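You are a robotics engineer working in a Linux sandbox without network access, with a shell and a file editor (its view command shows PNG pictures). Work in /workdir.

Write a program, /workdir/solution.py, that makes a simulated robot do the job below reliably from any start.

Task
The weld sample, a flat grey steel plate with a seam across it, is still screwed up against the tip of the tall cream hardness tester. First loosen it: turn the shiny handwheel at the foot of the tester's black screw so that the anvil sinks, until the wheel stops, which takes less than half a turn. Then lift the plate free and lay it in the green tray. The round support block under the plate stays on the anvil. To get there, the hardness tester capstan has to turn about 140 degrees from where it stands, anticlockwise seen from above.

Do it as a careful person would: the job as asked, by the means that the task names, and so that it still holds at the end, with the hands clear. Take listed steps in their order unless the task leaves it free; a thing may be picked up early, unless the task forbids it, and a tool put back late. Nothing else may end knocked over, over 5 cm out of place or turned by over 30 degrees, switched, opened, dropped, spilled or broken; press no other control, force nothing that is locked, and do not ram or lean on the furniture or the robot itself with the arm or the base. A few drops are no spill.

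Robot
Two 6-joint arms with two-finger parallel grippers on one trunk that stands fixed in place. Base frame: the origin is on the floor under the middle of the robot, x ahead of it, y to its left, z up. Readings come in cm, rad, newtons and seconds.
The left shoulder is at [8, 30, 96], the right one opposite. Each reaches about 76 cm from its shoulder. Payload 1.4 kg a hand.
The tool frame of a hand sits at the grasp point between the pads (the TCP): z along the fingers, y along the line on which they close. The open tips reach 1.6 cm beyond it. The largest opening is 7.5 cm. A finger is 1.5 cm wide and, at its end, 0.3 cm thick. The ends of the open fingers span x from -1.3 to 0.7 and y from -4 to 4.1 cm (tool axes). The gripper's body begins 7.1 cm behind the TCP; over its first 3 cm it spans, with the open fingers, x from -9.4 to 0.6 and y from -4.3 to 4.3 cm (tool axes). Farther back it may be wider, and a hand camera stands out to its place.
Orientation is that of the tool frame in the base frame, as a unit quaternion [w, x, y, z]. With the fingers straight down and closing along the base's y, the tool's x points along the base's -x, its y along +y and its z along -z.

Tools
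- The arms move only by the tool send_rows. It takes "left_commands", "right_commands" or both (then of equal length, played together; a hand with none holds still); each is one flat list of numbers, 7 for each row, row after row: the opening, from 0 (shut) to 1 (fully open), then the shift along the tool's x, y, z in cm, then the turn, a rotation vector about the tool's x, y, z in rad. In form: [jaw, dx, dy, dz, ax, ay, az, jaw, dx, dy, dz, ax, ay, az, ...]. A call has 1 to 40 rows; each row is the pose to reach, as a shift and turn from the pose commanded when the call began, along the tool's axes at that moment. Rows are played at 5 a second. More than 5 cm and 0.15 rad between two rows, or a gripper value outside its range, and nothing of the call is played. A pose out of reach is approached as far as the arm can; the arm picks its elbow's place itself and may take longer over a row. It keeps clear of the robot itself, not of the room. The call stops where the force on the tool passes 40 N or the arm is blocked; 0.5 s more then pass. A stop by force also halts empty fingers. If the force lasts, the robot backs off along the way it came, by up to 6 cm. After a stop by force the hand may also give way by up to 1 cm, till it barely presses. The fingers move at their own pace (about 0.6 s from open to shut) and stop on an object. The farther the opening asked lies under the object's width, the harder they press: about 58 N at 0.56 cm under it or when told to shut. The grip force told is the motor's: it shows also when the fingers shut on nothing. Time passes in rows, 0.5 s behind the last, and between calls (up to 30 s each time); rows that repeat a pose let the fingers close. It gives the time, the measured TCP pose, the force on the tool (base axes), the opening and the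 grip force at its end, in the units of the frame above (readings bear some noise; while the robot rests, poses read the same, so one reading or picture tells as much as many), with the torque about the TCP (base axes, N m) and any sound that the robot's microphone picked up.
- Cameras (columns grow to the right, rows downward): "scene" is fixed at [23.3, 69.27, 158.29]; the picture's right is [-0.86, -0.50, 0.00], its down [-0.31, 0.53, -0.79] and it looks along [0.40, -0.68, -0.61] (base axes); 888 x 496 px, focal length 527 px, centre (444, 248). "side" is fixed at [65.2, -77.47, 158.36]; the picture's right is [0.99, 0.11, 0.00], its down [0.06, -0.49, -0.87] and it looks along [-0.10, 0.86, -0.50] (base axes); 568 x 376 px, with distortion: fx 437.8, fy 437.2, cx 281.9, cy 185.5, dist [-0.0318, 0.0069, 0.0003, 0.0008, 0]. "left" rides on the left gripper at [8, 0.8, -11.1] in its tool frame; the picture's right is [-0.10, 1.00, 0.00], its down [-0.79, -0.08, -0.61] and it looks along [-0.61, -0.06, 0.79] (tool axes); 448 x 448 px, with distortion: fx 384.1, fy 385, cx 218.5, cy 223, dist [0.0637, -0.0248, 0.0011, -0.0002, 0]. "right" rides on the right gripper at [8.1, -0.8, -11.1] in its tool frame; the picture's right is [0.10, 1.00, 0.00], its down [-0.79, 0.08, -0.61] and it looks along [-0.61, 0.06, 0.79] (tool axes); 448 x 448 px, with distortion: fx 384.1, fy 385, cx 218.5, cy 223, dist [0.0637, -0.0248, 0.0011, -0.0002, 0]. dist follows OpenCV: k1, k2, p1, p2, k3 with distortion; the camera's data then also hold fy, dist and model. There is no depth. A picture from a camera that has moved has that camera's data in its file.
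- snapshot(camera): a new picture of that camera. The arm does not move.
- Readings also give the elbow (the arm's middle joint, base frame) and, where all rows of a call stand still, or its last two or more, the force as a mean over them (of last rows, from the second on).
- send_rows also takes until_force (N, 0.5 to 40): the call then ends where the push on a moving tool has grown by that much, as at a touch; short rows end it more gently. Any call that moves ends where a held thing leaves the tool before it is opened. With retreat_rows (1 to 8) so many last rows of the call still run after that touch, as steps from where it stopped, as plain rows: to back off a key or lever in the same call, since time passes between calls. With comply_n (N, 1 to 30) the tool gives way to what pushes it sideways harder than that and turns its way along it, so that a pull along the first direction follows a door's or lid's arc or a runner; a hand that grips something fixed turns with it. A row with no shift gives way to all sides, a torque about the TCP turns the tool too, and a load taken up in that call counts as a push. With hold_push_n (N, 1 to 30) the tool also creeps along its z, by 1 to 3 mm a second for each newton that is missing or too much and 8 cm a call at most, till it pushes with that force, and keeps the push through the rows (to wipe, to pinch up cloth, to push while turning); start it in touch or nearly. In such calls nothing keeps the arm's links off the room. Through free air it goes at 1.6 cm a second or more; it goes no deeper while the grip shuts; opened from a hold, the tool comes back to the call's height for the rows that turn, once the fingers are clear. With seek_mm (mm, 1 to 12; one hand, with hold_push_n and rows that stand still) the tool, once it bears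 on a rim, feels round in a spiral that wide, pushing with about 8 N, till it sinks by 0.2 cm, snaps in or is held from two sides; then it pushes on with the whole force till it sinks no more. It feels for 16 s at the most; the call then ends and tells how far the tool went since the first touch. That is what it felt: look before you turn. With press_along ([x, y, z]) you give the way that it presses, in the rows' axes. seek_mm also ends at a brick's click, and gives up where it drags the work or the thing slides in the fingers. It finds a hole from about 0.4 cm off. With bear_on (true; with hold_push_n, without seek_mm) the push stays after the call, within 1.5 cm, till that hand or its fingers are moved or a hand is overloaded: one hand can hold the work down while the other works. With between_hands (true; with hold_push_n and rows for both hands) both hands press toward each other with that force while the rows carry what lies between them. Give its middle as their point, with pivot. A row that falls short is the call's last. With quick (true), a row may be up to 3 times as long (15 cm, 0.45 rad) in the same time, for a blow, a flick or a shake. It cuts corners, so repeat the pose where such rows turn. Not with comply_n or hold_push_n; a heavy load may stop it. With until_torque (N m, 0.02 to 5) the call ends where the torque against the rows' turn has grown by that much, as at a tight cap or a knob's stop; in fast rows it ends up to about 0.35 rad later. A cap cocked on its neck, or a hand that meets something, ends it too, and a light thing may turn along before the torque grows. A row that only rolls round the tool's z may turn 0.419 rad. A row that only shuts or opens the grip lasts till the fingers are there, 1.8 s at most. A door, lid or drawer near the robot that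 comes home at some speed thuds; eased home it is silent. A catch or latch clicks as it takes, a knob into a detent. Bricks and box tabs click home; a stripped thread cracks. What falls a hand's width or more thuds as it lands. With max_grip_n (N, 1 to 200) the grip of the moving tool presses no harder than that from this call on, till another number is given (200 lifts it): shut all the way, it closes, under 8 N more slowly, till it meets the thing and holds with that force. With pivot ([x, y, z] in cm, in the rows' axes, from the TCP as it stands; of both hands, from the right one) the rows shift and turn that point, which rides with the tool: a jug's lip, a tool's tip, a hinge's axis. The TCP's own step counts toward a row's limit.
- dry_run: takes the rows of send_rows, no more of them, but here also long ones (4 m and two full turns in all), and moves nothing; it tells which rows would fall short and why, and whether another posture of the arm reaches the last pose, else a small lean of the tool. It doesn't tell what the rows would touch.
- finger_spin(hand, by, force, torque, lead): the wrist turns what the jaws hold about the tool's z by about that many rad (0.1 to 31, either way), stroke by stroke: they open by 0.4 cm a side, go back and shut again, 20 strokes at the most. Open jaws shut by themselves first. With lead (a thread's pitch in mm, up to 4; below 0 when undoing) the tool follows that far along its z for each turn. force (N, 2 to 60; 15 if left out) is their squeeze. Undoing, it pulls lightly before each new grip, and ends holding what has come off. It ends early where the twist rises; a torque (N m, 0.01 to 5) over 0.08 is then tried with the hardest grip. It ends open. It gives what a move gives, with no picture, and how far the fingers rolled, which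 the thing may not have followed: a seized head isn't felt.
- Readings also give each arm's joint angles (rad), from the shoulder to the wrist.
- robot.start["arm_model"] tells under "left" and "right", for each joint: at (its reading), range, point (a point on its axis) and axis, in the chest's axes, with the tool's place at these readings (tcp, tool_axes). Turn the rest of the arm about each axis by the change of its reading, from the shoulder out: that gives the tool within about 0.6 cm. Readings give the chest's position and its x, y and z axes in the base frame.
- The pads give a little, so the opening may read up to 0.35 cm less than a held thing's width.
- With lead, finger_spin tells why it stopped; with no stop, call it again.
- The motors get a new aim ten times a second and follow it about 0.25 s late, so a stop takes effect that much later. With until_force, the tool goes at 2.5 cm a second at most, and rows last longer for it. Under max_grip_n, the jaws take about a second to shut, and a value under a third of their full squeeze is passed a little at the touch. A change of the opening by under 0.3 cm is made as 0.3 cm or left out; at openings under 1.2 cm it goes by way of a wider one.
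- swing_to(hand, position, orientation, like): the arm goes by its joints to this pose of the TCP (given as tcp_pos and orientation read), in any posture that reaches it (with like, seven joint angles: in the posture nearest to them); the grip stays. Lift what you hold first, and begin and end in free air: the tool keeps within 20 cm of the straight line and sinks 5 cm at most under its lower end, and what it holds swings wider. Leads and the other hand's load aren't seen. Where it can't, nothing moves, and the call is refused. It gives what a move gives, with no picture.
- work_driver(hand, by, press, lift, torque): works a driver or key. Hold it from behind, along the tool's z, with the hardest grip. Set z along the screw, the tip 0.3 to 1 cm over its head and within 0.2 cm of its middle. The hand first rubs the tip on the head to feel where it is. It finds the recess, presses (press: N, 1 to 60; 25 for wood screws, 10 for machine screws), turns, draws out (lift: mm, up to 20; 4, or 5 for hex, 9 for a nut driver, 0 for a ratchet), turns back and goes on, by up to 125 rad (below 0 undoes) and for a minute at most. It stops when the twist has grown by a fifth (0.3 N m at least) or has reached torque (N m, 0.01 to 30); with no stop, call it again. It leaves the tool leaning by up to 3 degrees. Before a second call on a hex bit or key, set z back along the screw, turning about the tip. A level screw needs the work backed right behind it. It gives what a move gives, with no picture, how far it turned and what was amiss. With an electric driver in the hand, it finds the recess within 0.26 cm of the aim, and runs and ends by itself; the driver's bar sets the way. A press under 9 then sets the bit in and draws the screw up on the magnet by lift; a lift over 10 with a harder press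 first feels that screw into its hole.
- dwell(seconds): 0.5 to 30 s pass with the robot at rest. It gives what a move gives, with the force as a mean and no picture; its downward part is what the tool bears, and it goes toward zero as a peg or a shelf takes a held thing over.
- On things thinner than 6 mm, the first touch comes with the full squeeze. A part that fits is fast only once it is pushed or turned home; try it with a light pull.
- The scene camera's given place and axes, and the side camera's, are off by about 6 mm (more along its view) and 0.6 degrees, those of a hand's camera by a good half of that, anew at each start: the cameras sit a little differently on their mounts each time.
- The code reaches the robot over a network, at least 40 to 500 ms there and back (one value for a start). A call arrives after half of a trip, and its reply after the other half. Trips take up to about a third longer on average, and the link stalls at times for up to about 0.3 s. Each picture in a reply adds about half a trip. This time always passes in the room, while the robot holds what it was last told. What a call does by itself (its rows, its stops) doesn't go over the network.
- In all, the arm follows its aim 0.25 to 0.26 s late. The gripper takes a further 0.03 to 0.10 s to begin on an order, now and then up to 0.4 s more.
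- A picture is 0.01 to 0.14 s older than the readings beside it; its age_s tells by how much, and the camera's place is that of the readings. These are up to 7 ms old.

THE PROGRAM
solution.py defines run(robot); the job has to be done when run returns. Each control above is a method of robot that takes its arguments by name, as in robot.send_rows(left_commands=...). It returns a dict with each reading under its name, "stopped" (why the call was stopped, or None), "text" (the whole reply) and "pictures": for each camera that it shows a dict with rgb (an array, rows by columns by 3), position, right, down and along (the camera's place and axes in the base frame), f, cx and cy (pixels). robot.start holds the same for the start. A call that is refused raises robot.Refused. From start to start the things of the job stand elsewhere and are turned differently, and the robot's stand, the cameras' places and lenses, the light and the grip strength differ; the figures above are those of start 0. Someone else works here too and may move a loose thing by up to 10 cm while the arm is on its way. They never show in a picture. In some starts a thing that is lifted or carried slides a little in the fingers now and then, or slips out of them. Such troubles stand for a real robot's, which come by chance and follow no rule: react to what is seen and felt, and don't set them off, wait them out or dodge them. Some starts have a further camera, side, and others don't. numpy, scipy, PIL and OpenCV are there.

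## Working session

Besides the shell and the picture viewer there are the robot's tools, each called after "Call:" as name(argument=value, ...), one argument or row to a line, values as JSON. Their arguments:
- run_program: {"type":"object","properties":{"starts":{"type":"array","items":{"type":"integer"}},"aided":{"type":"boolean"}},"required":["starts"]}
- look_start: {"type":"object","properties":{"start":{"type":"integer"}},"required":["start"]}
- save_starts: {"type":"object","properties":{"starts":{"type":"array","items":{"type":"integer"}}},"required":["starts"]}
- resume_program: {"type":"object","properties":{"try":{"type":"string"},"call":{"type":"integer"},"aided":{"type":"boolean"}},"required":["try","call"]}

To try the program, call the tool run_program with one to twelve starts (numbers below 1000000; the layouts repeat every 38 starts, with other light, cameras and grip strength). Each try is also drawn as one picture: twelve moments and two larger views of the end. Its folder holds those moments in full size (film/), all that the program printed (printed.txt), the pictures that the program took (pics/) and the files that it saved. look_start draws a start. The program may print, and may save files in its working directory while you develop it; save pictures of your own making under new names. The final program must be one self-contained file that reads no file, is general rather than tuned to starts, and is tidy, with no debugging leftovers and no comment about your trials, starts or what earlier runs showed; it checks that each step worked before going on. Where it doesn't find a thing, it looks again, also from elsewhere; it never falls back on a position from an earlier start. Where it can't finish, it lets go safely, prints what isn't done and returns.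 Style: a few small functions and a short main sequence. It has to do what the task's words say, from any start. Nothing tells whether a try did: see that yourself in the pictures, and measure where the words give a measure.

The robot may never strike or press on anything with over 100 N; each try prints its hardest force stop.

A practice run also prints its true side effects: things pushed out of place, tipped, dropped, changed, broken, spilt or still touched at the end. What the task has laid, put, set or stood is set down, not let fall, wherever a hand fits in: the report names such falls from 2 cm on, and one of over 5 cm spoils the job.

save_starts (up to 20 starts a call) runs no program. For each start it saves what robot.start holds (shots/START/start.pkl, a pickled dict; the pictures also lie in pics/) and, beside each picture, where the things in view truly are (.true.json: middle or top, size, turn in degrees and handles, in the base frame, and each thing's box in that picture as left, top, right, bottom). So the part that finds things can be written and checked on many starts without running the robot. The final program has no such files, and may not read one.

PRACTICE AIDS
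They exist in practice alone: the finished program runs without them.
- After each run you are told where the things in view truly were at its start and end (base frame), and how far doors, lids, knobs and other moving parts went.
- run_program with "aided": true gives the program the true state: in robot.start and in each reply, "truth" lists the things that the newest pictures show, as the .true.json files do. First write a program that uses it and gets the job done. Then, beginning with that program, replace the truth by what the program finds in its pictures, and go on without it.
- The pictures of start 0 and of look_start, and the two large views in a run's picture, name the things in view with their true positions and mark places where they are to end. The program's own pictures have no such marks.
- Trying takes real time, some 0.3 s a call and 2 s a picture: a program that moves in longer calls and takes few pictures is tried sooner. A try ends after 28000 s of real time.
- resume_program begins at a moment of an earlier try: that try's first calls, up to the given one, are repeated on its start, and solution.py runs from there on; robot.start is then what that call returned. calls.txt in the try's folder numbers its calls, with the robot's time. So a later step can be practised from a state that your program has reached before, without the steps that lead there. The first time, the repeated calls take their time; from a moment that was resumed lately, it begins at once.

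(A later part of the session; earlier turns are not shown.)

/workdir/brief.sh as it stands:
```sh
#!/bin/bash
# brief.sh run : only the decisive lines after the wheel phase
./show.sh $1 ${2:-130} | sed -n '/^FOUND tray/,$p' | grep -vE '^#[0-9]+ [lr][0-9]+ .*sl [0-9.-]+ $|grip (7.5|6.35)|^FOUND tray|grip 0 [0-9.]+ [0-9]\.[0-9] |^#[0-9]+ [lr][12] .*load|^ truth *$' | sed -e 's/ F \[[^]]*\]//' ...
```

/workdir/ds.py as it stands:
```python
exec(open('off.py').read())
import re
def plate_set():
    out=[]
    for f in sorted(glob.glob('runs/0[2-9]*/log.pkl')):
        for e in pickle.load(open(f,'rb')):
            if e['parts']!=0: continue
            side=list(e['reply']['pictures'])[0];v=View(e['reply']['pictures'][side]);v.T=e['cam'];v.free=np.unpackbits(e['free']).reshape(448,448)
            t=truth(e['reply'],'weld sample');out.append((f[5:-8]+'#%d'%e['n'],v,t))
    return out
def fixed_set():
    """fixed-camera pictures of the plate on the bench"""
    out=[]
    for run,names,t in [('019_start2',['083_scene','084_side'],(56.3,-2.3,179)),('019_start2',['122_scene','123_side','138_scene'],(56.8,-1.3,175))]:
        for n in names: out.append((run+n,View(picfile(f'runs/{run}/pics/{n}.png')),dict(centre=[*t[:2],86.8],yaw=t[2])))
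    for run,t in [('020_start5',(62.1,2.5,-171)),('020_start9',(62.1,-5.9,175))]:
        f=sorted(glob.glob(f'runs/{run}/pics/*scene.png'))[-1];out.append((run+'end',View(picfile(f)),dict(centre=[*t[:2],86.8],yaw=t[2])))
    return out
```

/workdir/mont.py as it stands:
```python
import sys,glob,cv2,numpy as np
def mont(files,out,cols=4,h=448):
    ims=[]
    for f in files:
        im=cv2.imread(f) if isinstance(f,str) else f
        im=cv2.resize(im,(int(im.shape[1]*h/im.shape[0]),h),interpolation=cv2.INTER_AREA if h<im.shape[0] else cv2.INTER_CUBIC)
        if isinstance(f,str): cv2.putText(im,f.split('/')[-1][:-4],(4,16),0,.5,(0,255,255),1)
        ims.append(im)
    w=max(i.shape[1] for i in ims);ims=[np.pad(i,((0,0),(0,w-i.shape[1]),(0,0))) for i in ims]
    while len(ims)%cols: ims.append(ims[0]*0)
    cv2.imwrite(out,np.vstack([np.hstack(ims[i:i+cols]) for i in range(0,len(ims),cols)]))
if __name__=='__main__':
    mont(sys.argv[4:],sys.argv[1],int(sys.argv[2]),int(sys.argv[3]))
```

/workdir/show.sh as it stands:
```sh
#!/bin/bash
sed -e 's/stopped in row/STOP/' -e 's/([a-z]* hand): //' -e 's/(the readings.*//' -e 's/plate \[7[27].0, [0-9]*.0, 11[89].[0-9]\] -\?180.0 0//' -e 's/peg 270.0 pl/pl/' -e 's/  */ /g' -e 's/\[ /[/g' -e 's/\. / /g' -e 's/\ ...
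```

Call:
run_program(
  starts=[14,16,17,18,19,4,0,3],
  aided=true,
)

```text
start 14: the program ran to its end; ended at 290 s after 128 calls; force stops 1, the hardest at 40 N; side effects: none; picture: runs/022_start14/film.png
truly, at the start (base frame, cm): hardness tester capstan middle [79.1, 20.1, 100.2], turned to 140.4 degrees (shut 0.0, open 1260.0); weld sample middle [77.0, 20.0, 119.2], turned -180.0 degrees; tested tray inside top [61.9, -20.2, 86.4], turned 179.0 degrees; spring plunger middle [61.2, -30.0, 87.8], turned -90.0 degrees; blue plunger pin middle [61.2, -30.0, 90.4], slid to -0.0 (shut 0.0, open 1.8); spring plunger middle [61.2, -37.0, 87.8], turned -90.0 degrees; red plunger pin middle [61.2, -37.0, 90.4], slid to -0.0 (shut 0.0, open 1.8); tested tray middle [61.9, -20.2, 89.0], turned 179.0 degrees; spring plunger middle [61.2, -44.0, 87.8], turned -90.0 degrees; yellow plunger pin middle [61.2, -44.0, 90.4], slid to -0.0 (shut 0.0, open 1.8); hardness test block middle [69.7, -11.0, 87.5], turned -90.0 degrees; hardness test block middle [78.2, -11.0, 87.5], turned -90.0 degrees
truly, at the end (base frame, cm): hardness tester capstan middle [79.2, 19.9, 100.2], turned to -0.0 degrees (shut 0.0, open 1260.0); weld sample middle [63.0, -19.4, 87.2], turned -169.0 degrees; tested tray inside top [61.8, -20.6, 86.4], turned -180.0 degrees; red plunger pin middle [61.2, -37.0, 90.4], slid to -0.0 (shut 0.0, open 1.8); blue plunger pin middle [61.2, -30.0, 90.4], slid to -0.0 (shut 0.0, open 1.8); yellow plunger pin middle [61.2, -44.0, 90.4], slid to -0.0 (shut 0.0, open 1.8); spring plunger middle [61.2, -37.0, 87.8], turned -90.0 degrees; spring plunger middle [61.2, -30.0, 87.8], turned -90.0 degrees; spring plunger middle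 [61.2, -44.0, 87.8], turned -90.0 degrees; tested tray middle [61.8, -20.6, 89.0], turned -180.0 degrees; rubber test block middle [61.2, -57.0, 87.2], turned -90.0 degrees; rubber test block middle [61.2, -64.5, 87.2], turned -90.0 degrees
truly, parts that move: hardness tester capstan turns from 0 (shut) to 1260 (open) degrees: 140.4 at the start, -0 to 140.4 on the way, -0 at the end; blue plunger pin slides from 0 (shut) to 18 (open) mm: -0 at the start, -0 to -0 on the way, -0 at the end; red plunger pin slides from 0 (shut) to 18 (open) mm: -0 at the start, -0 to -0 on the way, -0 at the end; yellow plunger pin slides from 0 (shut) to 18 (open) mm: -0 at the start, -0 to -0 on the way, -0 at the end; hardness tester anvil slides from 0 (shut) to 35 (open) mm: 3.9 at the start, -0 to 3.9 on the way, -0 at the end; hardness tester indenter slides from 0 (shut) to 6 (open) mm: -0 at the start, -0 to -0 on the way, -0 at the end; hardness tester power button slides from 0 (shut) to 3 (open) mm: -0 at the start, -0 to -0 on the way, -0 at the end; hardness tester start button slides from 0 (shut) to 3 (open) mm: -0 at the start, -0 to -0 on the way, -0 at the end

start 16: the program ran to its end; ended at 304 s after 160 calls; force stops 0; side effects: none; picture: runs/022_start16/film.png
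truly, at the start (base frame, cm): hardness tester capstan middle [74.1, 5.1, 100.2], turned to 140.4 degrees (shut 0.0, open 1260.0); weld sample middle [72.0, 5.0, 119.2], turned -180.0 degrees; tested tray inside top [56.9, -29.0, 86.4], turned 179.0 degrees; tested tray middle [56.9, -29.0, 89.0], turned 179.0 degrees; spring plunger middle [56.2, -38.8, 87.8], turned -90.0 degrees; blue plunger pin middle [56.2, -38.8, 90.4], slid to -0.0 (shut 0.0, open 1.8); spring plunger middle [56.2, -45.8, 87.8], turned -90.0 degrees; red plunger pin middle [56.2, -45.8, 90.4], slid to -0.0 (shut 0.0, open 1.8); hardness test block middle [64.7, -19.8, 87.5], turned -90.0 degrees; spring plunger middle [56.2, -52.8, 87.8], turned -90.0 degrees; hardness test block middle [73.2, -19.8, 87.5], turned -90.0 degrees
truly, at the end (base frame, cm): hardness tester capstan middle [74.2, 4.9, 100.2], turned to -0.0 degrees (shut 0.0, open 1260.0); weld sample middle [56.7, -29.2, 87.2], turned 179.0 degrees; tested tray inside top [56.9, -29.0, 86.4], turned 179.0 degrees; blue plunger pin middle [56.2, -38.8, 90.4], slid to -0.0 (shut 0.0, open 1.8); spring plunger middle [56.2, -38.8, 87.8], turned -90.0 degrees; red plunger pin middle [56.2, -45.8, 90.4], slid to -0.0 (shut 0.0, open 1.8); tested tray middle [56.9, -29.0, 89.0], turned 179.0 degrees; spring plunger middle [56.2, -45.8, 87.8], turned -90.0 degrees; yellow plunger pin middle [56.2, -52.8, 90.4], slid to -0.0 (shut 0.0, open 1.8); spring plunger middle [56.2, -52.8, 87.8], turned -90.0 degrees; hardness test block middle [64.7, -19.8, 87.5], turned -90.0 degrees
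truly, parts that move: hardness tester capstan turns from 0 (shut) to 1260 (open) degrees: 140.4 at the start, -0 to 140.4 on the way, -0 at the end; blue plunger pin slides from 0 (shut) to 18 (open) mm: -0 at the start, -0 to -0 on the way, -0 at the end; red plunger pin slides from 0 (shut) to 18 (open) mm: -0 at the start, -0 to -0 on the way, -0 at the end; hardness tester power button slides from 0 (shut) to 3 (open) mm: -0 at the start, -0 to -0 on the way, -0 at the end; hardness tester anvil slides from 0 (shut) to 35 (open) mm: 3.9 at the start, 0 to 3.9 on the way, -0 at the end; hardness tester start button slides from 0 (shut) to 3 (open) mm: -0 at the start, -0 to -0 on the way, -0 at the end; hardness tester indenter slides from 0 (shut) to 6 (open) mm: -0 at the start, -0 to -0 on the way, -0 at the end; yellow plunger pin slides from 0 (shut) to 18 (open) mm: -0 at the start, -0 to -0 on the way, -0 at the end

start 17: the program ran to its end; ended at 151 s after 81 calls; force stops 0; side effects: none; picture: runs/022_start17/film.png
truly, at the start (base frame, cm): hardness tester capstan middle [79.1, 20.1, 100.2], turned to 140.4 degrees (shut 0.0, open 1260.0); weld sample middle [77.0, 20.0, 119.2], turned -180.0 degrees; tested tray inside top [61.9, -23.4, 86.4], turned 179.0 degrees; spring plunger middle [61.2, -33.2, 87.8], turned -90.0 degrees; blue plunger pin middle [61.2, -33.2, 90.4], slid to -0.0 (shut 0.0, open 1.8); tested tray middle [61.9, -23.4, 89.0], turned 179.0 degrees; spring plunger middle [61.2, -40.2, 87.8], turned -90.0 degrees; red plunger pin middle [61.2, -40.2, 90.4], slid to -0.0 (shut 0.0, open 1.8); spring plunger middle [61.2, -47.2, 87.8], turned -90.0 degrees; yellow plunger pin middle [61.2, -47.2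, 90.4], slid to -0.0 (shut 0.0, open 1.8); hardness test block middle [69.7, -14.2, 87.5], turned -90.0 degrees; rubber test block middle [61.2, -57.0, 87.2], turned -90.0 degrees; rubber test block middle [61.2, -64.5, 87.2], turned -90.0 degrees; hardness test block middle [78.2, -14.2, 87.5], turned -90.0 degrees
truly, at the end (base frame, cm): hardness tester capstan middle [79.2, 19.9, 100.2], turned to -0.0 degrees (shut 0.0, open 1260.0); weld sample middle [61.8, -23.8, 87.2], turned 176.0 degrees; tested tray inside top [61.9, -23.4, 86.4], turned 179.0 degrees; blue plunger pin middle [61.2, -33.2, 90.4], slid to -0.0 (shut 0.0, open 1.8); red plunger pin middle [61.2, -40.2, 90.4], slid to -0.0 (shut 0.0, open 1.8); spring plunger middle [61.2, -33.2, 87.8], turned -90.0 degrees; spring plunger middle [61.2, -40.2, 87.8], turned -90.0 degrees; yellow plunger pin middle [61.2, -47.2, 90.4], slid to -0.0 (shut 0.0, open 1.8); spring plunger middle [61.2, -47.2, 87.8], turned -90.0 degrees; tested tray middle [61.9, -23.4, 89.0], turned 179.0 degrees; rubber test block middle [61.2, -57.0, 87.2], turned -90.0 degrees; rubber test block middle [61.2, -64.5, 87.2], turned -90.0 degrees
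truly, parts that move: hardness tester capstan turns from 0 (shut) to 1260 (open) degrees: 140.4 at the start, -0 to 140.4 on the way, -0 at the end; blue plunger pin slides from 0 (shut) to 18 (open) mm: -0 at the start, -0 to -0 on the way, -0 at the end; red plunger pin slides from 0 (shut) to 18 (open) mm: -0 at the start, -0 to -0 on the way, -0 at the end; yellow plunger pin slides from 0 (shut) to 18 (open) mm: -0 at the start, -0 to -0 on the way, -0 at the end; hardness tester anvil slides from 0 (shut) to 35 (open) mm: 3.9 at the start, -0 to 3.9 on the way, -0 at the end; hardness tester power button slides from 0 (shut) to 3 (open) mm: -0 at the start, -0 to -0 on the way, -0 at the end; hardness tester indenter slides from 0 (shut) to 6 (open) mm: -0 at the start, -0 to -0 on the way, -0 at the end; hardness tester start button slides from 0 (shut) to 3 (open) mm: -0 at the start, -0 to -0 on the way, -0 at the end

start 18: the program ran to its end; ended at 171 s after 86 calls; force stops 0; side effects: none; picture: runs/022_start18/film.png
truly, at the start (base frame, cm): hardness tester capstan middle [74.1, 5.1, 100.2], turned to 140.4 degrees (shut 0.0, open 1260.0); weld sample middle [72.0, 5.0, 119.2], turned -180.0 degrees; tested tray inside top [53.5, -24.2, 86.4], turned 179.0 degrees; spring plunger middle [52.8, -34.0, 87.8], turned -90.0 degrees; blue plunger pin middle [52.8, -34.0, 90.4], slid to -0.0 (shut 0.0, open 1.8); tested tray middle [53.5, -24.2, 89.0], turned 179.0 degrees; spring plunger middle [52.8, -41.0, 87.8], turned -90.0 degrees; red plunger pin middle [52.8, -41.0, 90.4], slid to -0.0 (shut 0.0, open 1.8); spring plunger middle [52.8, -48.0, 87.8], turned -90.0 degrees; yellow plunger pin middle [52.8, -48.0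, 90.4], slid to -0.0 (shut 0.0, open 1.8); hardness test block middle [61.3, -15.0, 87.5], turned -90.0 degrees; hardness test block middle [69.8, -15.0, 87.5], turned -90.0 degrees
truly, at the end (base frame, cm): hardness tester capstan middle [74.2, 4.9, 100.2], turned to -0.0 degrees (shut 0.0, open 1260.0); weld sample middle [54.0, -23.6, 87.2], turned 178.0 degrees; tested tray inside top [53.5, -23.9, 86.4], turned 177.0 degrees; blue plunger pin middle [52.8, -34.0, 90.4], slid to -0.0 (shut 0.0, open 1.8); red plunger pin middle [52.8, -41.0, 90.4], slid to -0.0 (shut 0.0, open 1.8); spring plunger middle [52.8, -34.0, 87.8], turned -90.0 degrees; spring plunger middle [52.8, -41.0, 87.8], turned -90.0 degrees; yellow plunger pin middle [52.8, -48.0, 90.4], slid to -0.0 (shut 0.0, open 1.8); spring plunger middle [52.8, -48.0, 87.8], turned -90.0 degrees; tested tray middle [53.5, -23.9, 89.0], turned 177.0 degrees; hardness test block middle [61.3, -15.0, 87.5], turned -90.0 degrees
truly, parts that move: hardness tester capstan turns from 0 (shut) to 1260 (open) degrees: 140.4 at the start, -0 to 140.4 on the way, -0 at the end; blue plunger pin slides from 0 (shut) to 18 (open) mm: -0 at the start, -0 to -0 on the way, -0 at the end; red plunger pin slides from 0 (shut) to 18 (open) mm: -0 at the start, -0 to -0 on the way, -0 at the end; yellow plunger pin slides from 0 (shut) to 18 (open) mm: -0 at the start, -0 to -0 on the way, -0 at the end; hardness tester anvil slides from 0 (shut) to 35 (open) mm: 3.9 at the start, -0 to 3.9 on the way, -0 at the end; hardness tester indenter slides from 0 (shut) to 6 (open) mm: -0 at the start, -0 to -0 on the way, -0 at the end; hardness tester power button slides from 0 (shut) to 3 (open) mm: -0 at the start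, -0 to -0 on the way, -0 at the end; hardness tester start button slides from 0 (shut) to 3 (open) mm: -0 at the start, -0 to -0 on the way, -0 at the end

start 19: the program ran to its end; ended at 163 s after 81 calls; force stops 1, the hardest at 40 N; side effects: none; picture: runs/022_start19/film.png
truly, at the start (base frame, cm): hardness tester capstan middle [74.1, 5.1, 100.2], turned to 140.4 degrees (shut 0.0, open 1260.0); weld sample middle [72.0, 5.0, 119.2], turned -180.0 degrees; tested tray inside top [56.9, -32.9, 86.4], turned 179.0 degrees; tested tray middle [56.9, -32.9, 89.0], turned 179.0 degrees; spring plunger middle [56.2, -42.7, 87.8], turned -90.0 degrees; blue plunger pin middle [56.2, -42.7, 90.4], slid to -0.0 (shut 0.0, open 1.8); spring plunger middle [56.2, -49.7, 87.8], turned -90.0 degrees; red plunger pin middle [56.2, -49.7, 90.4], slid to -0.0 (shut 0.0, open 1.8); hardness test block middle [64.7, -23.7, 87.5], turned -90.0 degrees; spring plunger middle [56.2, -56.7, 87.8], turned -90.0 degrees; yellow plunger pin middle [56.2, -56.7, 90.4], slid to -0.0 (shut 0.0, open 1.8); hardness test block middle [73.2, -23.7, 87.5], turned -90.0 degrees
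truly, at the end (base frame, cm): hardness tester capstan middle [74.2, 4.9, 100.2], turned to -0.0 degrees (shut 0.0, open 1260.0); weld sample middle [57.5, -33.2, 87.2], turned 177.0 degrees; tested tray inside top [56.9, -32.9, 86.4], turned 179.0 degrees; blue plunger pin middle [56.2, -42.7, 90.4], slid to -0.0 (shut 0.0, open 1.8); tested tray middle [56.9, -32.9, 89.0], turned 179.0 degrees; spring plunger middle [56.2, -42.7, 87.8], turned -90.0 degrees; red plunger pin middle [56.2, -49.7, 90.4], slid to -0.0 (shut 0.0, open 1.8); spring plunger middle [56.2, -49.7, 87.8], turned -90.0 degrees; yellow plunger pin middle [56.2, -56.7, 90.4], slid to -0.0 (shut 0.0, open 1.8); spring plunger middle [56.2, -56.7, 87.8], turned -90.0 degrees; hardness test block middle [64.7, -23.7, 87.5], turned -90.0 degrees; hardness test block middle [73.2, -23.7, 87.5], turned -90.0 degrees; rubber test block middle [56.2, -72.0, 87.2], turned -90.0 degrees
truly, parts that move: hardness tester capstan turns from 0 (shut) to 1260 (open) degrees: 140.4 at the start, -0 to 140.4 on the way, -0 at the end; blue plunger pin slides from 0 (shut) to 18 (open) mm: -0 at the start, -0 to -0 on the way, -0 at the end; red plunger pin slides from 0 (shut) to 18 (open) mm: -0 at the start, -0 to -0 on the way, -0 at the end; yellow plunger pin slides from 0 (shut) to 18 (open) mm: -0 at the start, -0 to -0 on the way, -0 at the end; hardness tester anvil slides from 0 (shut) to 35 (open) mm: 3.9 at the start, -0 to 3.9 on the way, -0 at the end; hardness tester indenter slides from 0 (shut) to 6 (open) mm: -0 at the start, -0 to -0 on the way, -0 at the end; hardness tester power button slides from 0 (shut) to 3 (open) mm: -0 at the start, -0 to -0 on the way, -0 at the end; hardness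 tester start button slides from 0 (shut) to 3 (open) mm: -0 at the start, -0 to -0 on the way, -0 at the end

start 4: the program ran to its end; ended at 205 s after 111 calls; force stops 1, the hardest at 40 N; side effects: none; picture: runs/022_start4/film.png
truly, at the start (base frame, cm): hardness tester capstan middle [74.1, 5.1, 100.2], turned to 140.4 degrees (shut 0.0, open 1260.0); weld sample middle [72.0, 5.0, 119.2], turned -180.0 degrees; tested tray inside top [51.9, -28.0, 86.4], turned -78.0 degrees; tested tray middle [51.9, -28.0, 89.0], turned -78.0 degrees; spring plunger middle [56.2, -47.4, 87.8], turned -90.0 degrees; blue plunger pin middle [56.2, -47.4, 90.4], slid to -0.0 (shut 0.0, open 1.8); hardness test block middle [64.7, -28.4, 87.5], turned -90.0 degrees; spring plunger middle [56.2, -54.4, 87.8], turned -90.0 degrees; red plunger pin middle [56.2, -54.4, 90.4], slid to -0.0 (shut 0.0, open 1.8); spring plunger middle [56.2, -61.4, 87.8], turned -90.0 degrees; yellow plunger pin middle [56.2, -61.4, 90.4], slid to -0.0 (shut 0.0, open 1.8); hardness test block middle [73.2, -28.4, 87.5], turned -90.0 degrees
truly, at the end (base frame, cm): hardness tester capstan middle [74.2, 4.9, 100.2], turned to -0.0 degrees (shut 0.0, open 1260.0); weld sample middle [51.5, -28.2, 87.2], turned 103.0 degrees; tested tray inside top [51.9, -28.0, 86.4], turned -78.0 degrees; tested tray middle [51.9, -28.0, 89.0], turned -78.0 degrees; blue plunger pin middle [56.2, -47.4, 90.4], slid to -0.0 (shut 0.0, open 1.8); spring plunger middle [56.2, -47.4, 87.8], turned -90.0 degrees; red plunger pin middle [56.2, -54.4, 90.4], slid to -0.0 (shut 0.0, open 1.8); spring plunger middle [56.2, -54.4, 87.8], turned -90.0 degrees; yellow plunger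 pin middle [56.2, -61.4, 90.4], slid to -0.0 (shut 0.0, open 1.8); spring plunger middle [56.2, -61.4, 87.8], turned -90.0 degrees; hardness test block middle [64.7, -28.4, 87.5], turned -90.0 degrees
truly, parts that move: hardness tester capstan turns from 0 (shut) to 1260 (open) degrees: 140.4 at the start, -0 to 140.4 on the way, -0 at the end; blue plunger pin slides from 0 (shut) to 18 (open) mm: -0 at the start, -0 to -0 on the way, -0 at the end; red plunger pin slides from 0 (shut) to 18 (open) mm: -0 at the start, -0 to -0 on the way, -0 at the end; yellow plunger pin slides from 0 (shut) to 18 (open) mm: -0 at the start, -0 to -0 on the way, -0 at the end; hardness tester anvil slides from 0 (shut) to 35 (open) mm: 3.9 at the start, -0 to 3.9 on the way, -0 at the end; hardness tester power button slides from 0 (shut) to 3 (open) mm: -0 at the start, -0 to -0 on the way, -0 at the end; hardness tester start button slides from 0 (shut) to 3 (open) mm: -0 at the start, -0 to -0 on the way, -0 at the end; hardness tester indenter slides from 0 (shut) to 6 (open) mm: -0 at the start, -0 to -0 on the way, -0 at the end

start 0: the program ran to its end; ended at 142 s after 79 calls; force stops 0; side effects: none; picture: runs/022_start0/film.png
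truly, at the start (base frame, cm): hardness tester capstan middle [79.1, 20.1, 100.2], turned to 140.4 degrees (shut 0.0, open 1260.0); weld sample middle [77.0, 20.0, 119.2], turned -180.0 degrees; tested tray inside top [59.8, -6.0, 86.4], turned -23.0 degrees; spring plunger middle [65.8, -33.0, 87.8], turned -90.0 degrees; yellow plunger pin middle [65.8, -33.0, 90.4], slid to -0.0 (shut 0.0, open 1.8); spring plunger middle [65.8, -26.0, 87.8], turned -90.0 degrees; red plunger pin middle [65.8, -26.0, 90.4], slid to -0.0 (shut 0.0, open 1.8); spring plunger middle [65.8, -19.0, 87.8], turned -90.0 degrees; blue plunger pin middle [65.8, -19.0, 90.4], slid to -0.0 (shut 0.0, open 1.8); tested tray middle [59.8, -6.0, 89.0], turned -23.0 degrees; rubber test block middle [61.2, -57.0, 87.2], turned -90.0 degrees; rubber test block middle [61.2, -64.5, 87.2], turned -90.0 degrees; hardness tester anvil middle [79.2, 20.0, 108.3], slid to 0.39 (shut 0.0, open 3.5)
truly, at the end (base frame, cm): hardness tester capstan middle [79.2, 19.9, 100.2], turned to -0.0 degrees (shut 0.0, open 1260.0); weld sample middle [58.5, -5.0, 87.2], turned 157.0 degrees; tested tray inside top [58.2, -5.0, 86.4], turned -23.0 degrees; yellow plunger pin middle [65.8, -33.0, 90.4], slid to -0.0 (shut 0.0, open 1.8); spring plunger middle [65.8, -33.0, 87.8], turned -90.0 degrees; red plunger pin middle [65.8, -26.0, 90.4], slid to -0.0 (shut 0.0, open 1.8); spring plunger middle [65.8, -26.0, 87.8], turned -90.0 degrees; rubber test block middle [61.2, -57.0, 87.2], turned -90.0 degrees; blue plunger pin middle [65.8, -19.0, 90.4], slid to -0.0 (shut 0.0, open 1.8); spring plunger middle [65.8, -19.0, 87.8], turned -90.0 degrees; rubber test block middle [61.2, -64.5, 87.2], turned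 -90.0 degrees; tested tray middle [58.2, -5.0, 89.0], turned -23.0 degrees
truly, parts that move: hardness tester capstan turns from 0 (shut) to 1260 (open) degrees: 140.4 at the start, -0 to 140.4 on the way, -0 at the end; yellow plunger pin slides from 0 (shut) to 18 (open) mm: -0 at the start, -0 to -0 on the way, -0 at the end; red plunger pin slides from 0 (shut) to 18 (open) mm: -0 at the start, -0 to -0 on the way, -0 at the end; blue plunger pin slides from 0 (shut) to 18 (open) mm: -0 at the start, -0 to -0 on the way, -0 at the end; hardness tester anvil slides from 0 (shut) to 35 (open) mm: 3.9 at the start, -0 to 3.9 on the way, -0 at the end; hardness tester indenter slides from 0 (shut) to 6 (open) mm: -0 at the start, -0 to -0 on the way, -0 at the end; hardness tester power button slides from 0 (shut) to 3 (open) mm: -0 at the start, -0 to -0 on the way, -0 at the end; hardness tester start button slides from 0 (shut) to 3 (open) mm: -0 at the start, -0 to -0 on the way, -0 at the end

start 3: the program ran to its end; ended at 208 s after 114 calls; force stops 1, the hardest at 43 N; side effects: none; picture: runs/022_start3/film.png
truly, at the start (base frame, cm): hardness tester capstan middle [74.1, 25.1, 100.2], turned to 140.4 degrees (shut 0.0, open 1260.0); weld sample middle [72.0, 25.0, 119.2], turned -180.0 degrees; tested tray inside top [56.9, -19.6, 86.4], turned 179.0 degrees; spring plunger middle [56.2, -29.4, 87.8], turned -90.0 degrees; blue plunger pin middle [56.2, -29.4, 90.4], slid to -0.0 (shut 0.0, open 1.8); spring plunger middle [56.2, -36.4, 87.8], turned -90.0 degrees; red plunger pin middle [56.2, -36.4, 90.4], slid to -0.0 (shut 0.0, open 1.8); tested tray middle [56.9, -19.6, 89.0], turned 179.0 degrees; rubber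 test block middle [56.2, -52.0, 87.2], turned -90.0 degrees; hardness test block middle [64.7, -10.4, 87.5], turned -90.0 degrees; rubber test block middle [56.2, -59.5, 87.2], turned -90.0 degrees; hardness test block middle [73.2, -10.4, 87.5], turned -90.0 degrees; hardness tester anvil middle [74.2, 25.0, 108.3], slid to 0.39 (shut 0.0, open 3.5); rubber test block middle [56.2, -67.0, 87.2], turned -90.0 degrees; spring tester zero button middle [78.4, -27.0, 107.8], slid to -0.0 (shut 0.0, open 0.3); spring tester power button middle [78.4, -22.8, 107.5], slid to -0.0 (shut 0.0, open 0.3)
truly, at the end (base frame, cm): hardness tester capstan middle [74.2, 24.9, 100.2], turned to -0.0 degrees (shut 0.0, open 1260.0); weld sample middle [57.4, -20.2, 87.2], turned 179.0 degrees; tested tray inside top [56.9, -19.8, 86.4], turned 179.0 degrees; red plunger pin middle [56.2, -36.4, 90.4], slid to -0.0 (shut 0.0, open 1.8); blue plunger pin middle [56.2, -29.4, 90.4], slid to -0.0 (shut 0.0, open 1.8); yellow plunger pin middle [56.2, -43.4, 90.4], slid to -0.0 (shut 0.0, open 1.8); spring plunger middle [56.2, -36.4, 87.8], turned -90.0 degrees; spring plunger middle [56.2, -29.4, 87.8], turned -90.0 degrees; spring plunger middle [56.2, -43.4, 87.8], turned -90.0 degrees; rubber test block middle [56.2, -52.0, 87.2], turned -90.0 degrees; tested tray middle [56.9, -19.8, 89.0], turned 179.0 degrees; rubber test block middle [56.2, -67.0, 87.2], turned -90.0 degrees; hardness tester anvil middle [74.2, 25.0, 107.9], slid to -0.0 (shut 0.0, open 3.5); hardness test block middle [64.7, -10.4, 87.5], turned -90.0 degrees; hardness test block middle [74.2, 25.0, 116.5], turned 180.0 degrees
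truly, parts that move: hardness tester capstan turns from 0 (shut) to 1260 (open) degrees: 140.4 at the start, -0 to 140.4 on the way, -0 at the end; blue plunger pin slides from 0 (shut) to 18 (open) mm: -0 at the start, -0 to -0 on the way, -0 at the end; red plunger pin slides from 0 (shut) to 18 (open) mm: -0 at the start, -0 to -0 on the way, -0 at the end; hardness tester anvil slides from 0 (shut) to 35 (open) mm: 3.9 at the start, -0 to 3.9 on the way, -0 at the end; spring tester zero button slides from 0 (shut) to 3 (open) mm: -0 at the start, -0 to -0 on the way, -0 at the end; spring tester power button slides from 0 (shut) to 3 (open) mm: -0 at the start, -0 to -0 on the way, -0 at the end; hardness tester power button slides from 0 (shut) to 3 (open) mm: -0 at the start, -0 to -0 on the way, -0 at the end; hardness tester indenter slides from 0 (shut) to 6 (open) mm: -0 at the start, -0 to -0 on the way, -0 at the end
```

```bash
cd /workdir; for s in 14 16 4 0; do echo "--- $s"; ./brief.sh 022_start$s 130; done
```

```text
--- 14
PLAN 4 right 45 [58.5 3.4] 1
#33 fit 0.62 [-0.7 1.1 0.9] [0.9 0.3 0.1]
#36 fit 0.63 [-0.1 -0.2 -0 ] [-0.1 0.1 -0.2]
#44 grip 0 5.97 54.2 
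#45 l40 [57.5 16.8 124.5] [3 -27 -6] e [-0.1 13.4 38.1] lag 0.0 w 0.0 sl 1.51 STOP 20 (left): the held thing left the to
 truth plate [61.4, 18.8, 86.8] -176.0 0
 spot plate 55 0.33 [72.9 -8.9] -1
 spot plate 53 0.35 [70.8 -10.4] 5
 spot plate 51 0.15 [66.2 -33.3] -102
 spot plate 62 0.62 [63.5 20.3] 2
FOUND plate [63.5 20.3] 2 truth plate [61.4, 18.8, 86.8] -176.0 0
PLAN 1060 right 45 [63.5 20.3] 2
PLAN 4 right 50 [58.5 -0.6] 1
PLAN 3 left 50 [63.5 20.3] 2
#67 fit 0.91 [-1 -1 -1.2] [0.7 2.3 0.9]
#69 fit 0.67 [0.3 -0.2 0.1] [-0.1 -0.2 -0.5]
#75 grip 0 5.97 53.7 
#77 l3 [57.5 -1.2 88.5] [-2 46 -4] e [0.2 -0.6 1.4] lag 2.5 w 5.97 sl 0.57 load -0.7
 truth plate [56.6, -3.2, 87.0] -179.0 3
 truth plate [56.1, -3.0, 86.8] -180.0 0
 spot plate 94 0.88 [56.5 -0.2] -1
FOUND plate [56.5 -0.2] -1 truth plate [56.1, -3.0, 86.8] -180.0 0
PLAN 3 right 50 [56.5 -0.2] -1
#99 fit 0.80 [-0.3 -0.9 1.1] [5.4 -3.1 0 ]
#102 fit 0.55 [-0 0.3 0.2] [-0 -0.4 0.4]
#107 grip 0 5.97 54.2 
#108 r25 [55 -20.6 98.1] [-1 45 0] e [0.5 -0.1 -0.1] lag 6.7 w 5.97 sl 1.45 load 7.8
#109 match 0.96 [0.7 3.1] 11.1 truth plate [55.3, -22.0, 96.7] -180.0 3
sight False [0 0 -0] [-0 -0 -0]
#110 r4 [55.8 -19 98.4] [10 44 0] e [0.4 0 0.2] lag 6.2 w 5.97 sl 1.42 load 6.3
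#111 match 0.92 [-0.6 -0.3] -0.9 truth plate [56.1, -20.3, 96.9] -169.0 3
sight True [0.7 0.7 -0.2] [-3 0.3 1.5]
#112 r25 [63.6 -17.6 88.3] [10 48 0] e [0.7 0 0.8] lag 2.0 w 5.97 sl 1.21 load -1.7
 truth plate [63.2, -19.5, 87.4] -170.0 5
#119 r1 [65.5 -17.1 91.9] [11 42 1] e [2 0.5 2.6] lag 0.0 w 3.02 sl 1.16 STOP 1 (right): LOST;
 truth plate [63.0, -19.4, 87.2] -169.0 0
#125 match 0.86 [-0.7 -2.5] -10.2 truth plate [63.0, -19.4, 87.2] -169.0 0
 truth plate [63.0, -19.4, 87.2] -169.0 0
 
--- 16
PLAN -2 right 60 [50.7 1 ] 1
#34 fit 0.57 [-0.3 -1.9 2.2] [1.2 -3.5 -5.2]
#37 fit 0.59 [0.2 -0.4 0 ] [-0.3 0.3 -0.1]
#46 grip 0 5.97 57.3 
 truth plate [53.7, 0.5, 87.8] 178.0 10
PLAN 0 right 60 [52.7 0.8] 1
#57 fit 0.80 [1.8 -1.4 -1.7] [-1.9 2.3 -5 ]
#59 fit 0.12 [-3.5 -2.8 -1.2] [-0.1 0.2 0.3]
 spot plate 69 0.63 [52.9 -9.4] -3
FOUND plate [52.9 -9.4] -3 truth plate [52.0, -7.2, 86.8] 179.0 0
PLAN 0 right 60 [52.9 -9.4] -3
#75 fit 0.98 [-0.1 1.3 -2 ] [-1.4 3 -0 ]
#79 fit 0.81 [-0.1 0.1 -0 ] [-0.2 -0.3 -0.2]
#85 grip 0 6.01 57.1 
#86 r24 [53.5 -8.7 98.3] [1 53 5] e [5.1 19.6 0.1] lag 0.0 w 0.0 sl 0.72 STOP 8 (right): LOST; t
 truth plate [52.0, -7.1, 86.8] -179.0 0
#92 match 0.95 [-0.2 -2.7] -8.1 truth plate [52.0, -7.1, 86.8] -179.0 0
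 spot plate 99 0.58 [49.1 -8.4] 0
FOUND plate [49.1 -8.4] 0 truth plate [52.0, -7.1, 86.8] -179.0 0
PLAN 0 right 60 [49.1 -8.4] 0
#104 fit 0.78 [3.7 -0.1 -2.2] [-1.5 2.3 -1.4]
#106 fit 0.79 [-0.1 0.4 0.1] [-0.2 0.1 -0.1]
#111 grip 0 5.97 56.9 
#112 r25 [50.6 -18.3 102.8] [1 42 3] e [2.3 10.1 4.6] lag 0.0 w 0.0 sl 1.17 STOP 19 (right): the held thing left the 
 truth plate [53.0, -13.2, 86.8] -174.0 0
#118 match 0.95 [-3.7 -1.1] 3.9 truth plate [53.0, -13.2, 86.8] -174.0 0
 spot plate 125 0.84 [53.7 -15.6] 3
FOUND plate [53.7 -15.6] 3 truth plate [53.0, -13.2, 86.8] -174.0 0
PLAN 0 right 60 [53.7 -15.6] 3
#130 fit 0.98 [-0.3 1.7 -2.2] [-0.8 3.3 -0.2]
#132 fit 0.80 [-0.1 0.5 0.1] [-0.5 0.2 0.1]
#137 grip 0 5.97 56.9 
#138 r21 [48.3 -28.6 98.3] [-1 45 -0] e [-0 -0.3 0.1] lag 5.4 w 5.97 sl 1.63 load 8.1
#139 match 0.94 [1.1 -3.3] -0.9 truth plate [48.6, -26.1, 96.1] -177.0 16
sight False [0 -0 0] [0 -0 -0]
#140 r5 [49.3 -31.8 98.4] [-1 45 0] e [-0.1 -0.3 0.2] lag 5.4 w 5.97 sl 1.60 load 7.8
#141 match 0.93 [0 0] -5.4 truth plate [49.5, -29.4, 96.2] -177.0 16
sight True [0.3 0 -0.3] [-3.1 -0.3 2.9]
#142 r26 [57.3 -32 89 ] [-1 60 0] e [-0 -0.3 1.3] lag 2.2 w 5.97 sl 1.03 load -0.4
 truth plate [56.9, -29.2, 87.3] 179.0 2
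 truth plate [56.7, -29.2, 87.2] 179.0 0
#157 match 0.87 [-0.1 -0 ] 4.5 truth plate [56.7, -29.2, 87.2] 179.0 0
 truth plate [56.7, -29.2, 87.2] 179.0 0
 
--- 4
PLAN 1 right 60 [51.1 -3.2] 0
#34 fit 0.68 [0.2 1.3 -0.2] [-0 0.9 1.7]
#37 fit 0.63 [-0.4 -0.2 -0 ] [-0.1 0.5 0 ]
#44 grip 0 5.98 56.0 
 truth plate [53.0, -3.5, 87.1] -180.0 3
PLAN 0 right 60 [52.5 -3.7] 0
#55 fit 0.85 [0.3 0.2 0.1] [1.1 0.5 -1.1]
#57 fit 0.82 [0.1 -0.2 -0.1] [-0 -0.2 -0.2]
#63 grip 0 5.98 56.0 
#64 r27 [53.3 -3 100.2] [7 49 9] e [3.8 16.7 2 ] lag 0.0 w 0.0 sl 0.74 STOP 8 (right): LOST; the
 truth plate [52.9, -3.9, 86.8] 178.0 0
#70 match 0.92 [-0 0.3] 3.6 truth plate [52.9, -3.9, 86.8] 178.0 0
 spot plate 77 0.77 [52.3 -4 ] -3
FOUND plate [52.3 -4 ] -3 truth plate [52.9, -3.9, 86.8] 178.0 0
PLAN 0 right 60 [52.3 -4 ] -3
#82 fit 0.84 [0.4 -0.1 -0 ] [1 0 -0.3]
#85 fit 0.85 [-0 0.3 0.1] [0.1 0.2 0.2]
#91 grip 0 5.98 55.8 
#92 r27 [49.6 -19.9 98.6] [-66 44 16] e [-0 -0.3 0.4] lag 3.1 w 5.94 sl 0.78 load 8.6
#93 match 0.96 [0.3 0 ] 0.0 truth plate [50.3, -21.1, 97.0] 102.0 13
sight True [-0.2 0.2 -0.1] [1 0.5 0.6]
#94 r26 [51.2 -27.2 88.7] [-76 60 1] e [-0.1 -0.3 1 ] lag 1.9 w 5.94 sl 0.96 load -4.1
 truth plate [51.7, -28.2, 87.2] 103.0 0
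#102 r1 [52 -27.5 91.6] [-71 58 7] e [0.8 -0.2 2.1] lag 0.0 w 4.28 sl 0.91 STOP 1 (right): LOST;
 truth plate [51.5, -28.2, 87.2] 103.0 0
#108 match 0.85 [-0 0] -0.9 truth plate [51.5, -28.2, 87.2] 103.0 0
 truth plate [51.5, -28.2, 87.2] 103.0 0
 
--- 0
PLAN 8 left 45 [57.8 21.4] 1
#35 fit 0.62 [-0.1 -2.1 2.1] [-4.1 -2.8 -2.7]
#38 fit 0.66 [-0.1 -0.3 -0.1] [-0.1 0.4 -0 ]
#44 grip 0 5.98 57.3 
 truth plate [57.6, 20.9, 88.5] 177.0 18
 spot tray 0.37 [61.4 -6.5] -24
PLAN 4 left 45 [58.5 21.4] 0
#55 fit 0.89 [-0.3 -0.2 0.4] [-1.9 -2.3 0.8]
#57 fit 0.83 [-0.1 -0.3 0 ] [-0.8 -0.3 -0 ]
#61 grip 0 5.98 58.0 
#62 l27 [52.5 -2.5 99.2] [-24 43 -0] e [0.3 -0.2 1 ] lag 5.9 w 5.98 sl 1.03 load 6.1
#63 match 0.97 [1 0.1] 4.5 truth plate [52.7, -2.2, 97.6] 153.0 1
sight True [-0.5 1 -0.2] [0.4 0.9 -4 ]
#64 l26 [59.6 -5.3 88.4] [-25 44 -1] e [0.4 0.1 1 ] lag 2.0 w 5.98 sl 0.65 load -0.4
 truth plate [60.3, -6.1, 87.2] 157.0 0
 truth plate [60.0, -6.0, 87.2] 157.0 0
#76 match 0.89 [-2.9 2.3] 3.9 truth plate [58.5, -5.0, 87.2] 157.0 0
 truth plate [58.5, -5.0, 87.2] 157.0 0
 
```

```bash
cd /workdir && for d in runs/021_* runs/022_*; do echo $d $(grep -E '^(PEG|edge)' $d/printed.txt | sed 's/PEG//;s/true/t/' | tr '\n' ';') ; done; grep -h STOP runs/02[12]_*/printed.txt | sed -e 's/ F \[[^]]*\]//' -e 's/  */ /g' | cut -c1-150
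```

```text
runs/021_start12 edge [ 0.5 0. 27.2]; 130 t 129.6; 202 t 203.7; 271 t 269.8;
runs/021_start13 edge [ 0.4 -1. 27.4]; 129 t 129.6; 203 t 205.7; 274 t 270.0;
runs/021_start14 edge [ 0.5 1. 26.8]; 130 t 129.6; 200 t 197.9; 272 t 270.0;
runs/021_start15 edge [ 0.6 0. 27.6]; 130 t 129.6; 199 t 199.7; 273 t 270.0;
runs/021_start5 edge [ 0.5 0. 28.2]; 129 t 129.6; 201 t 200.0; 272 t 270.0;
runs/021_start9 edge [ 0.5 0. 27.8]; 130 t 129.6; 204 t 204.1; 271 t 270.0;
runs/022_start0 edge [ 0.3 1. 27.4]; 129 t 129.6; 199 t 199.3; 270 t 270.0;
runs/022_start14 edge [ 0.5 1. 26.8]; 130 t 129.6; 200 t 199.6; 269 t 270.0;
runs/022_start16 edge [ 0.5 1. 27.8]; 129 t 129.6; 201 t 199.1; 267 t 270.0;
runs/022_start17 edge [ 0.5 -1. 26.6]; 130 t 129.6; 208 t 208.3; 275 t 270.0;
runs/022_start18 edge [ 0.5 1. 26.8]; 129 t 129.6; 199 t 199.5; 270 t 270.0;
runs/022_start19 edge [ 0.3 0. 27.8]; 129 t 129.6; 196 t 194.8; 268 t 270.0;
runs/022_start3 edge [ 0.6 0. 28.2]; 129 t 129.6; 203 t 202.9; 274 t 270.0;
runs/022_start4 edge [ 0.6 0. 27.6]; 129 t 129.6; 199 t 198.5; 270 t 270.0;
#25 l14 [ 75.7 13.8 103. ] [-13. 4. -35.] e [-0.5 -0.1 -0.5] lag 0.0 w 1.53 sl 0.50 STOP 14 (left): the force on the tool passed its limit at 40 N (th
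#24 l7 [ 78.9 21.3 103.3] [ -2. 4. -35.] e [-2.7 0. -0.1] lag 0.0 w 1.5 sl 0.91 STOP 3 (left): the force on the tool changed by as much as was asked; 
#69 r23 [ 60.5 -2.5 102.6] [17. 39. 5.] e [ 5.3 17.1 4.4] lag 0.0 w 0.0 sl 0.56 STOP 9 (right): the held thing left the tool; the commanded pose is no
#24 l7 [ 76.1 14.3 103.1] [-12. 8. -36.] e [-3.8 0.2 -0.3] lag 0.0 w 1.51 sl 0.43 STOP 3 (left): the force on the tool passed its limit at 40 N (the r
#103 r26 [ 59.1 2.5 102.2] [ 4. 37. 7.] e [ 4.5 23. 4. ] lag 0.0 w 0.0 sl 0.61 STOP 12 (right): the held thing left the tool; the commanded pose is no
#25 l7 [ 76.1 13.8 103.2] [ -9. 4. -35.] e [-2.2 -0.3 -0.1] lag 0.0 w 1.5 sl 0.58 STOP 5 (left): the force on the tool changed by as much as was asked
#26 l7 [ 75.6 15.7 103.1] [-12. 7. -35.] e [-3.9 -0.1 -0.3] lag 0.0 w 1.45 sl 0.69 STOP 2 (left): the force on the tool passed its limit at 40 N (the 
#25 l7 [ 77.5 15.3 103.3] [ -8. 4. -34.] e [-2.2 -0.1 -0.1] lag 0.0 w 1.51 sl 0.72 STOP 5 (left): the force on the tool changed by as much as was aske
#74 r1 [ 62.9 -25.9 91.9] [-1. 53. 2.] e [ 1. -0.1 1.3] lag 0.0 w 4.21 sl 0.57 STOP 1 (right): the held thing left the tool; the commanded pose is now
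#24 l7 [ 76.9 14.1 103.7] [-10. 5. -35.] e [-3. -0. 0.3] lag 0.0 w 1.51 sl 0.78 STOP 3 (left): the force on the tool changed by as much as was asked; 
#24 l7 [ 76.3 14.3 103. ] [-11. 7. -35.] e [-3.5 0.2 -0.3] lag 0.0 w 1.51 sl 0.46 STOP 3 (left): the force on the tool passed its limit at 40 N (the r
#45 l40 [ 57.5 16.8 124.5] [ 3. -27. -6.] e [-0.1 13.4 38.1] lag 0.0 w 0.0 sl 1.51 STOP 20 (left): the held thing left the tool; the commanded pose is
#119 r1 [ 65.5 -17.1 91.9] [11. 42. 1.] e [2. 0.5 2.6] lag 0.0 w 3.02 sl 1.16 STOP 1 (right): the held thing left the tool; the commanded pose is now 
#25 l7 [ 70.3 0.7 104. ] [-23. 3. -35.] e [-2.9 0.9 0.7] lag 0.0 w 1.55 sl 0.62 STOP 2 (left): the force on the tool changed by as much as was asked; 
#86 r24 [53.5 -8.7 98.3] [ 1. 53. 5.] e [ 5.1 19.6 0.1] lag 0.0 w 0.0 sl 0.72 STOP 8 (right): the held thing left the tool; the commanded pose is now 
#112 r25 [ 50.6 -18.3 102.8] [ 1. 42. 3.] e [ 2.3 10.1 4.6] lag 0.0 w 0.0 sl 1.17 STOP 19 (right): the held thing left the tool; the commanded pose is
#24 l7 [ 76.8 12.1 103.1] [-11. 5. -35.] e [-2.1 -0.4 -0.3] lag 0.0 w 1.48 sl 0.55 STOP 5 (left): the force on the tool changed by as much as was aske
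#24 l7 [ 73. 0.3 103.7] [-21. 3. -35.] e [-2.6 0.3 0.3] lag 0.0 w 1.48 sl 0.58 STOP 3 (left): the force on the tool changed by as much as was asked; t
#23 l14 [ 70.4 0.6 103.7] [-25. 2. -35.] e [-0.7 0.6 0.3] lag 0.0 w 1.55 sl 0.68 STOP 14 (left): the force on the tool passed its limit at 40 N (the r
#24 l14 [ 70.5 18.2 103.5] [-14. 5. -36.] e [-1.7 -0. 0.1] lag 0.0 w 1.49 sl 1.12 STOP 14 (left): the force on the tool passed its limit at 43 N (the 
#66 r26 [ 54.1 3.6 101.5] [20. 43. 8.] e [ 4.9 24.2 3.3] lag 0.0 w 0.0 sl 0.55 STOP 9 (right): the held thing left the tool; the commanded pose is now
#25 l7 [ 70.9 -0.5 103.6] [-22. 3. -35.] e [-2.5 0.4 0.2] lag 0.0 w 1.48 sl 0.71 STOP 3 (left): the force on the tool passed its limit at 40 N (the re
#64 r27 [ 53.3 -3. 100.2] [ 7. 49. 9.] e [ 3.8 16.7 2. ] lag 0.0 w 0.0 sl 0.74 STOP 8 (right): the held thing left the tool; the commanded pose is now
#102 r1 [ 52. -27.5 91.6] [-71. 58. 7.] e [ 0.8 -0.2 2.1] lag 0.0 w 4.28 sl 0.91 STOP 1 (right): the held thing left the tool; the commanded pose is n
```

```bash
cd /workdir && cat t22.py; ./show.sh 022_start0 150 | tail -22; R=runs/022_start14; python mont.py m.png 4 400 $R/fit099.png $R/fit102.png $R/fit109.png $R/sight111.png $R/fit125.png runs/022_start0/sight063.png runs/022_start0/fit076.png runs/022_start16/sight141.png && echo ok
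```

```text
exec(open('ds.py').read())
ims=[]
for f in sorted(glob.glob('runs/01[79]*/log.pkl')+glob.glob('runs/02*/log.pkl')):
    run=f[5:-8];txt=open(f[:-7]+'printed.txt').read()
    for e in pickle.load(open(f,'rb')):
        if e['parts']!=2 or not re.search(r'#%d match[^\n]*\n(FOUND[^\n]*\n)?sight'%e['n'],txt): continue
        pitch=int(re.findall(r'PLAN (?:\d+ )?\w+ (\d+)',txt[:txt.index('#%d match'%e['n'])])[-1])
        a,v,e=replay(run,e['n']);g=a.T@inv(from_above(pitch));tray=e['guesses'][0]
        shown=cv2.erode(green(v),np.ones((7,7),np.uint8))
        v.blank(at(g,Box((-6.5,-3.2,-1),(6,3.2,2)).corners),10);v.free|=shown
        S,o=_match(v,tray)
        T,m,sh=refine(v,TRAY,S,pose(S[:3,3],tray[:3,:3]),[2,2,1,.05,.05,.05])
        # where the tray lies relative to the hand, against the plate's true offset
        t=truth(e['reply'],'weld sample');tt=truth(e['reply'],'tested tray')
        rel=(inv(T)@g)[:3,3]+[0,0,0];true=at(inv(flat(*tt['centre'][:2],BENCH,heading(T[:,0])+(tt['yaw']-heading(T[:,0])+90)%180-90)),np.array(t['centre'])-[0,0,.8]) if t and tt else rel*np.nan
        print(run[1:],e['n'],'old',(inv(tray)@e['T'])[:2,3],'%.2f'%e['share'],'new',(inv(tray)@S)[:2,3],round(heading((inv(tray)@S)[:,0])),'%.2f'%o,'ref',(inv(tray)@T)[:3,3],round(heading((inv(tray)@T)[:,0])),'%.2f'%sh,'err',rel-true)
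        ims.append(draw(v,TRAY,T)[:200])
mont(ims[4:],'m.png',5,130)
#57 fit 0.83 [-0.1 -0.3 0 ] [-0.8 -0.3 -0 ]
#60 l8 [57.6 21.6 88 ] [1 43 0] e [0.3 0.2 1.9] lag 2.9 F [-5 -2 10] w 7.46 sl 1.59 
#61 grip 0 5.98 58.0 
#62 l27 [52.5 -2.5 99.2] [-24 43 -0] e [0.3 -0.2 1 ] lag 5.9 F [-0 1 -6] w 5.98 sl 1.03 load 6.1
#63 match 0.97 [1 0.1] 4.5 truth plate [52.7, -2.2, 97.6] 153.0 1 tray [59.8, -6.0] -23.0
sight True [-0.5 1 -0.2] [0.4 0.9 -4 ]
#64 l26 [59.6 -5.3 88.4] [-25 44 -1] e [0.4 0.1 1 ] lag 2.0 F [5 -4 5] w 5.98 sl 0.65 load -0.4
 truth plate [60.3, -6.1, 87.2] 157.0 0 tray [59.8, -6.0] -23.0
#66 grip 0 6.0 5.7 
#67 l2 [59.1 -4.8 88.8] [-24 46 -1] e [-0.5 0.5 -0.6] lag 2.8 F [1 -2 -3] w 6.0 sl 0.61 load 2.9
#68 l1 [59.1 -5.1 88.8] [-25 46 -1] e [-0.5 0.2 -0.6] lag 3.3 F [-7 5 -5] w 6.0 sl 0.61 load 4.3
#69 l1 [59.4 -5 88.8] [-24 45 -1] e [-0.2 0.4 -0.6] lag 4.2 F [-8 4 -5] w 6.0 sl 0.62 load 4.4
#70 l1 [59.5 -5.3 89.4] [-25 45 -1] e [-0.1 0 -0 ] lag 5.3 F [1 -2 -6] w 6.0 sl 0.61 load 5.6
 truth plate [60.0, -6.0, 87.2] 157.0 0 tray [59.8, -5.9] -24.0
#72 grip 6.35 6.17 0.1 
#73 l9 [59.7 -5.2 99.5] [-26 38 -3] e [0.2 0.1 1.5] lag 0.4 F [8 -5 4] w 6.39 sl 0.51 
#74 grip 7.5 7.49 0.0 
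#75 l7 [46.1 4.3 100.9] [-34 68 0] e [0.2 0.4 -0.1] lag 0.4 F [10 -6 5] w 7.49 sl 0.65 
#76 match 0.89 [-2.9 2.3] 3.9 truth plate [58.5, -5.0, 87.2] 157.0 0 tray [58.2, -5.0] -23.0
#77 l15 [33.9 36.6 103.8] [16 82 16] e [0 0.3 0.5] lag 0.2 F [0 0 1] w 7.49 sl 1.21 
 truth plate [58.5, -5.0, 87.2] 157.0 0 tray [58.2, -5.0] -23.0
 
ok
```

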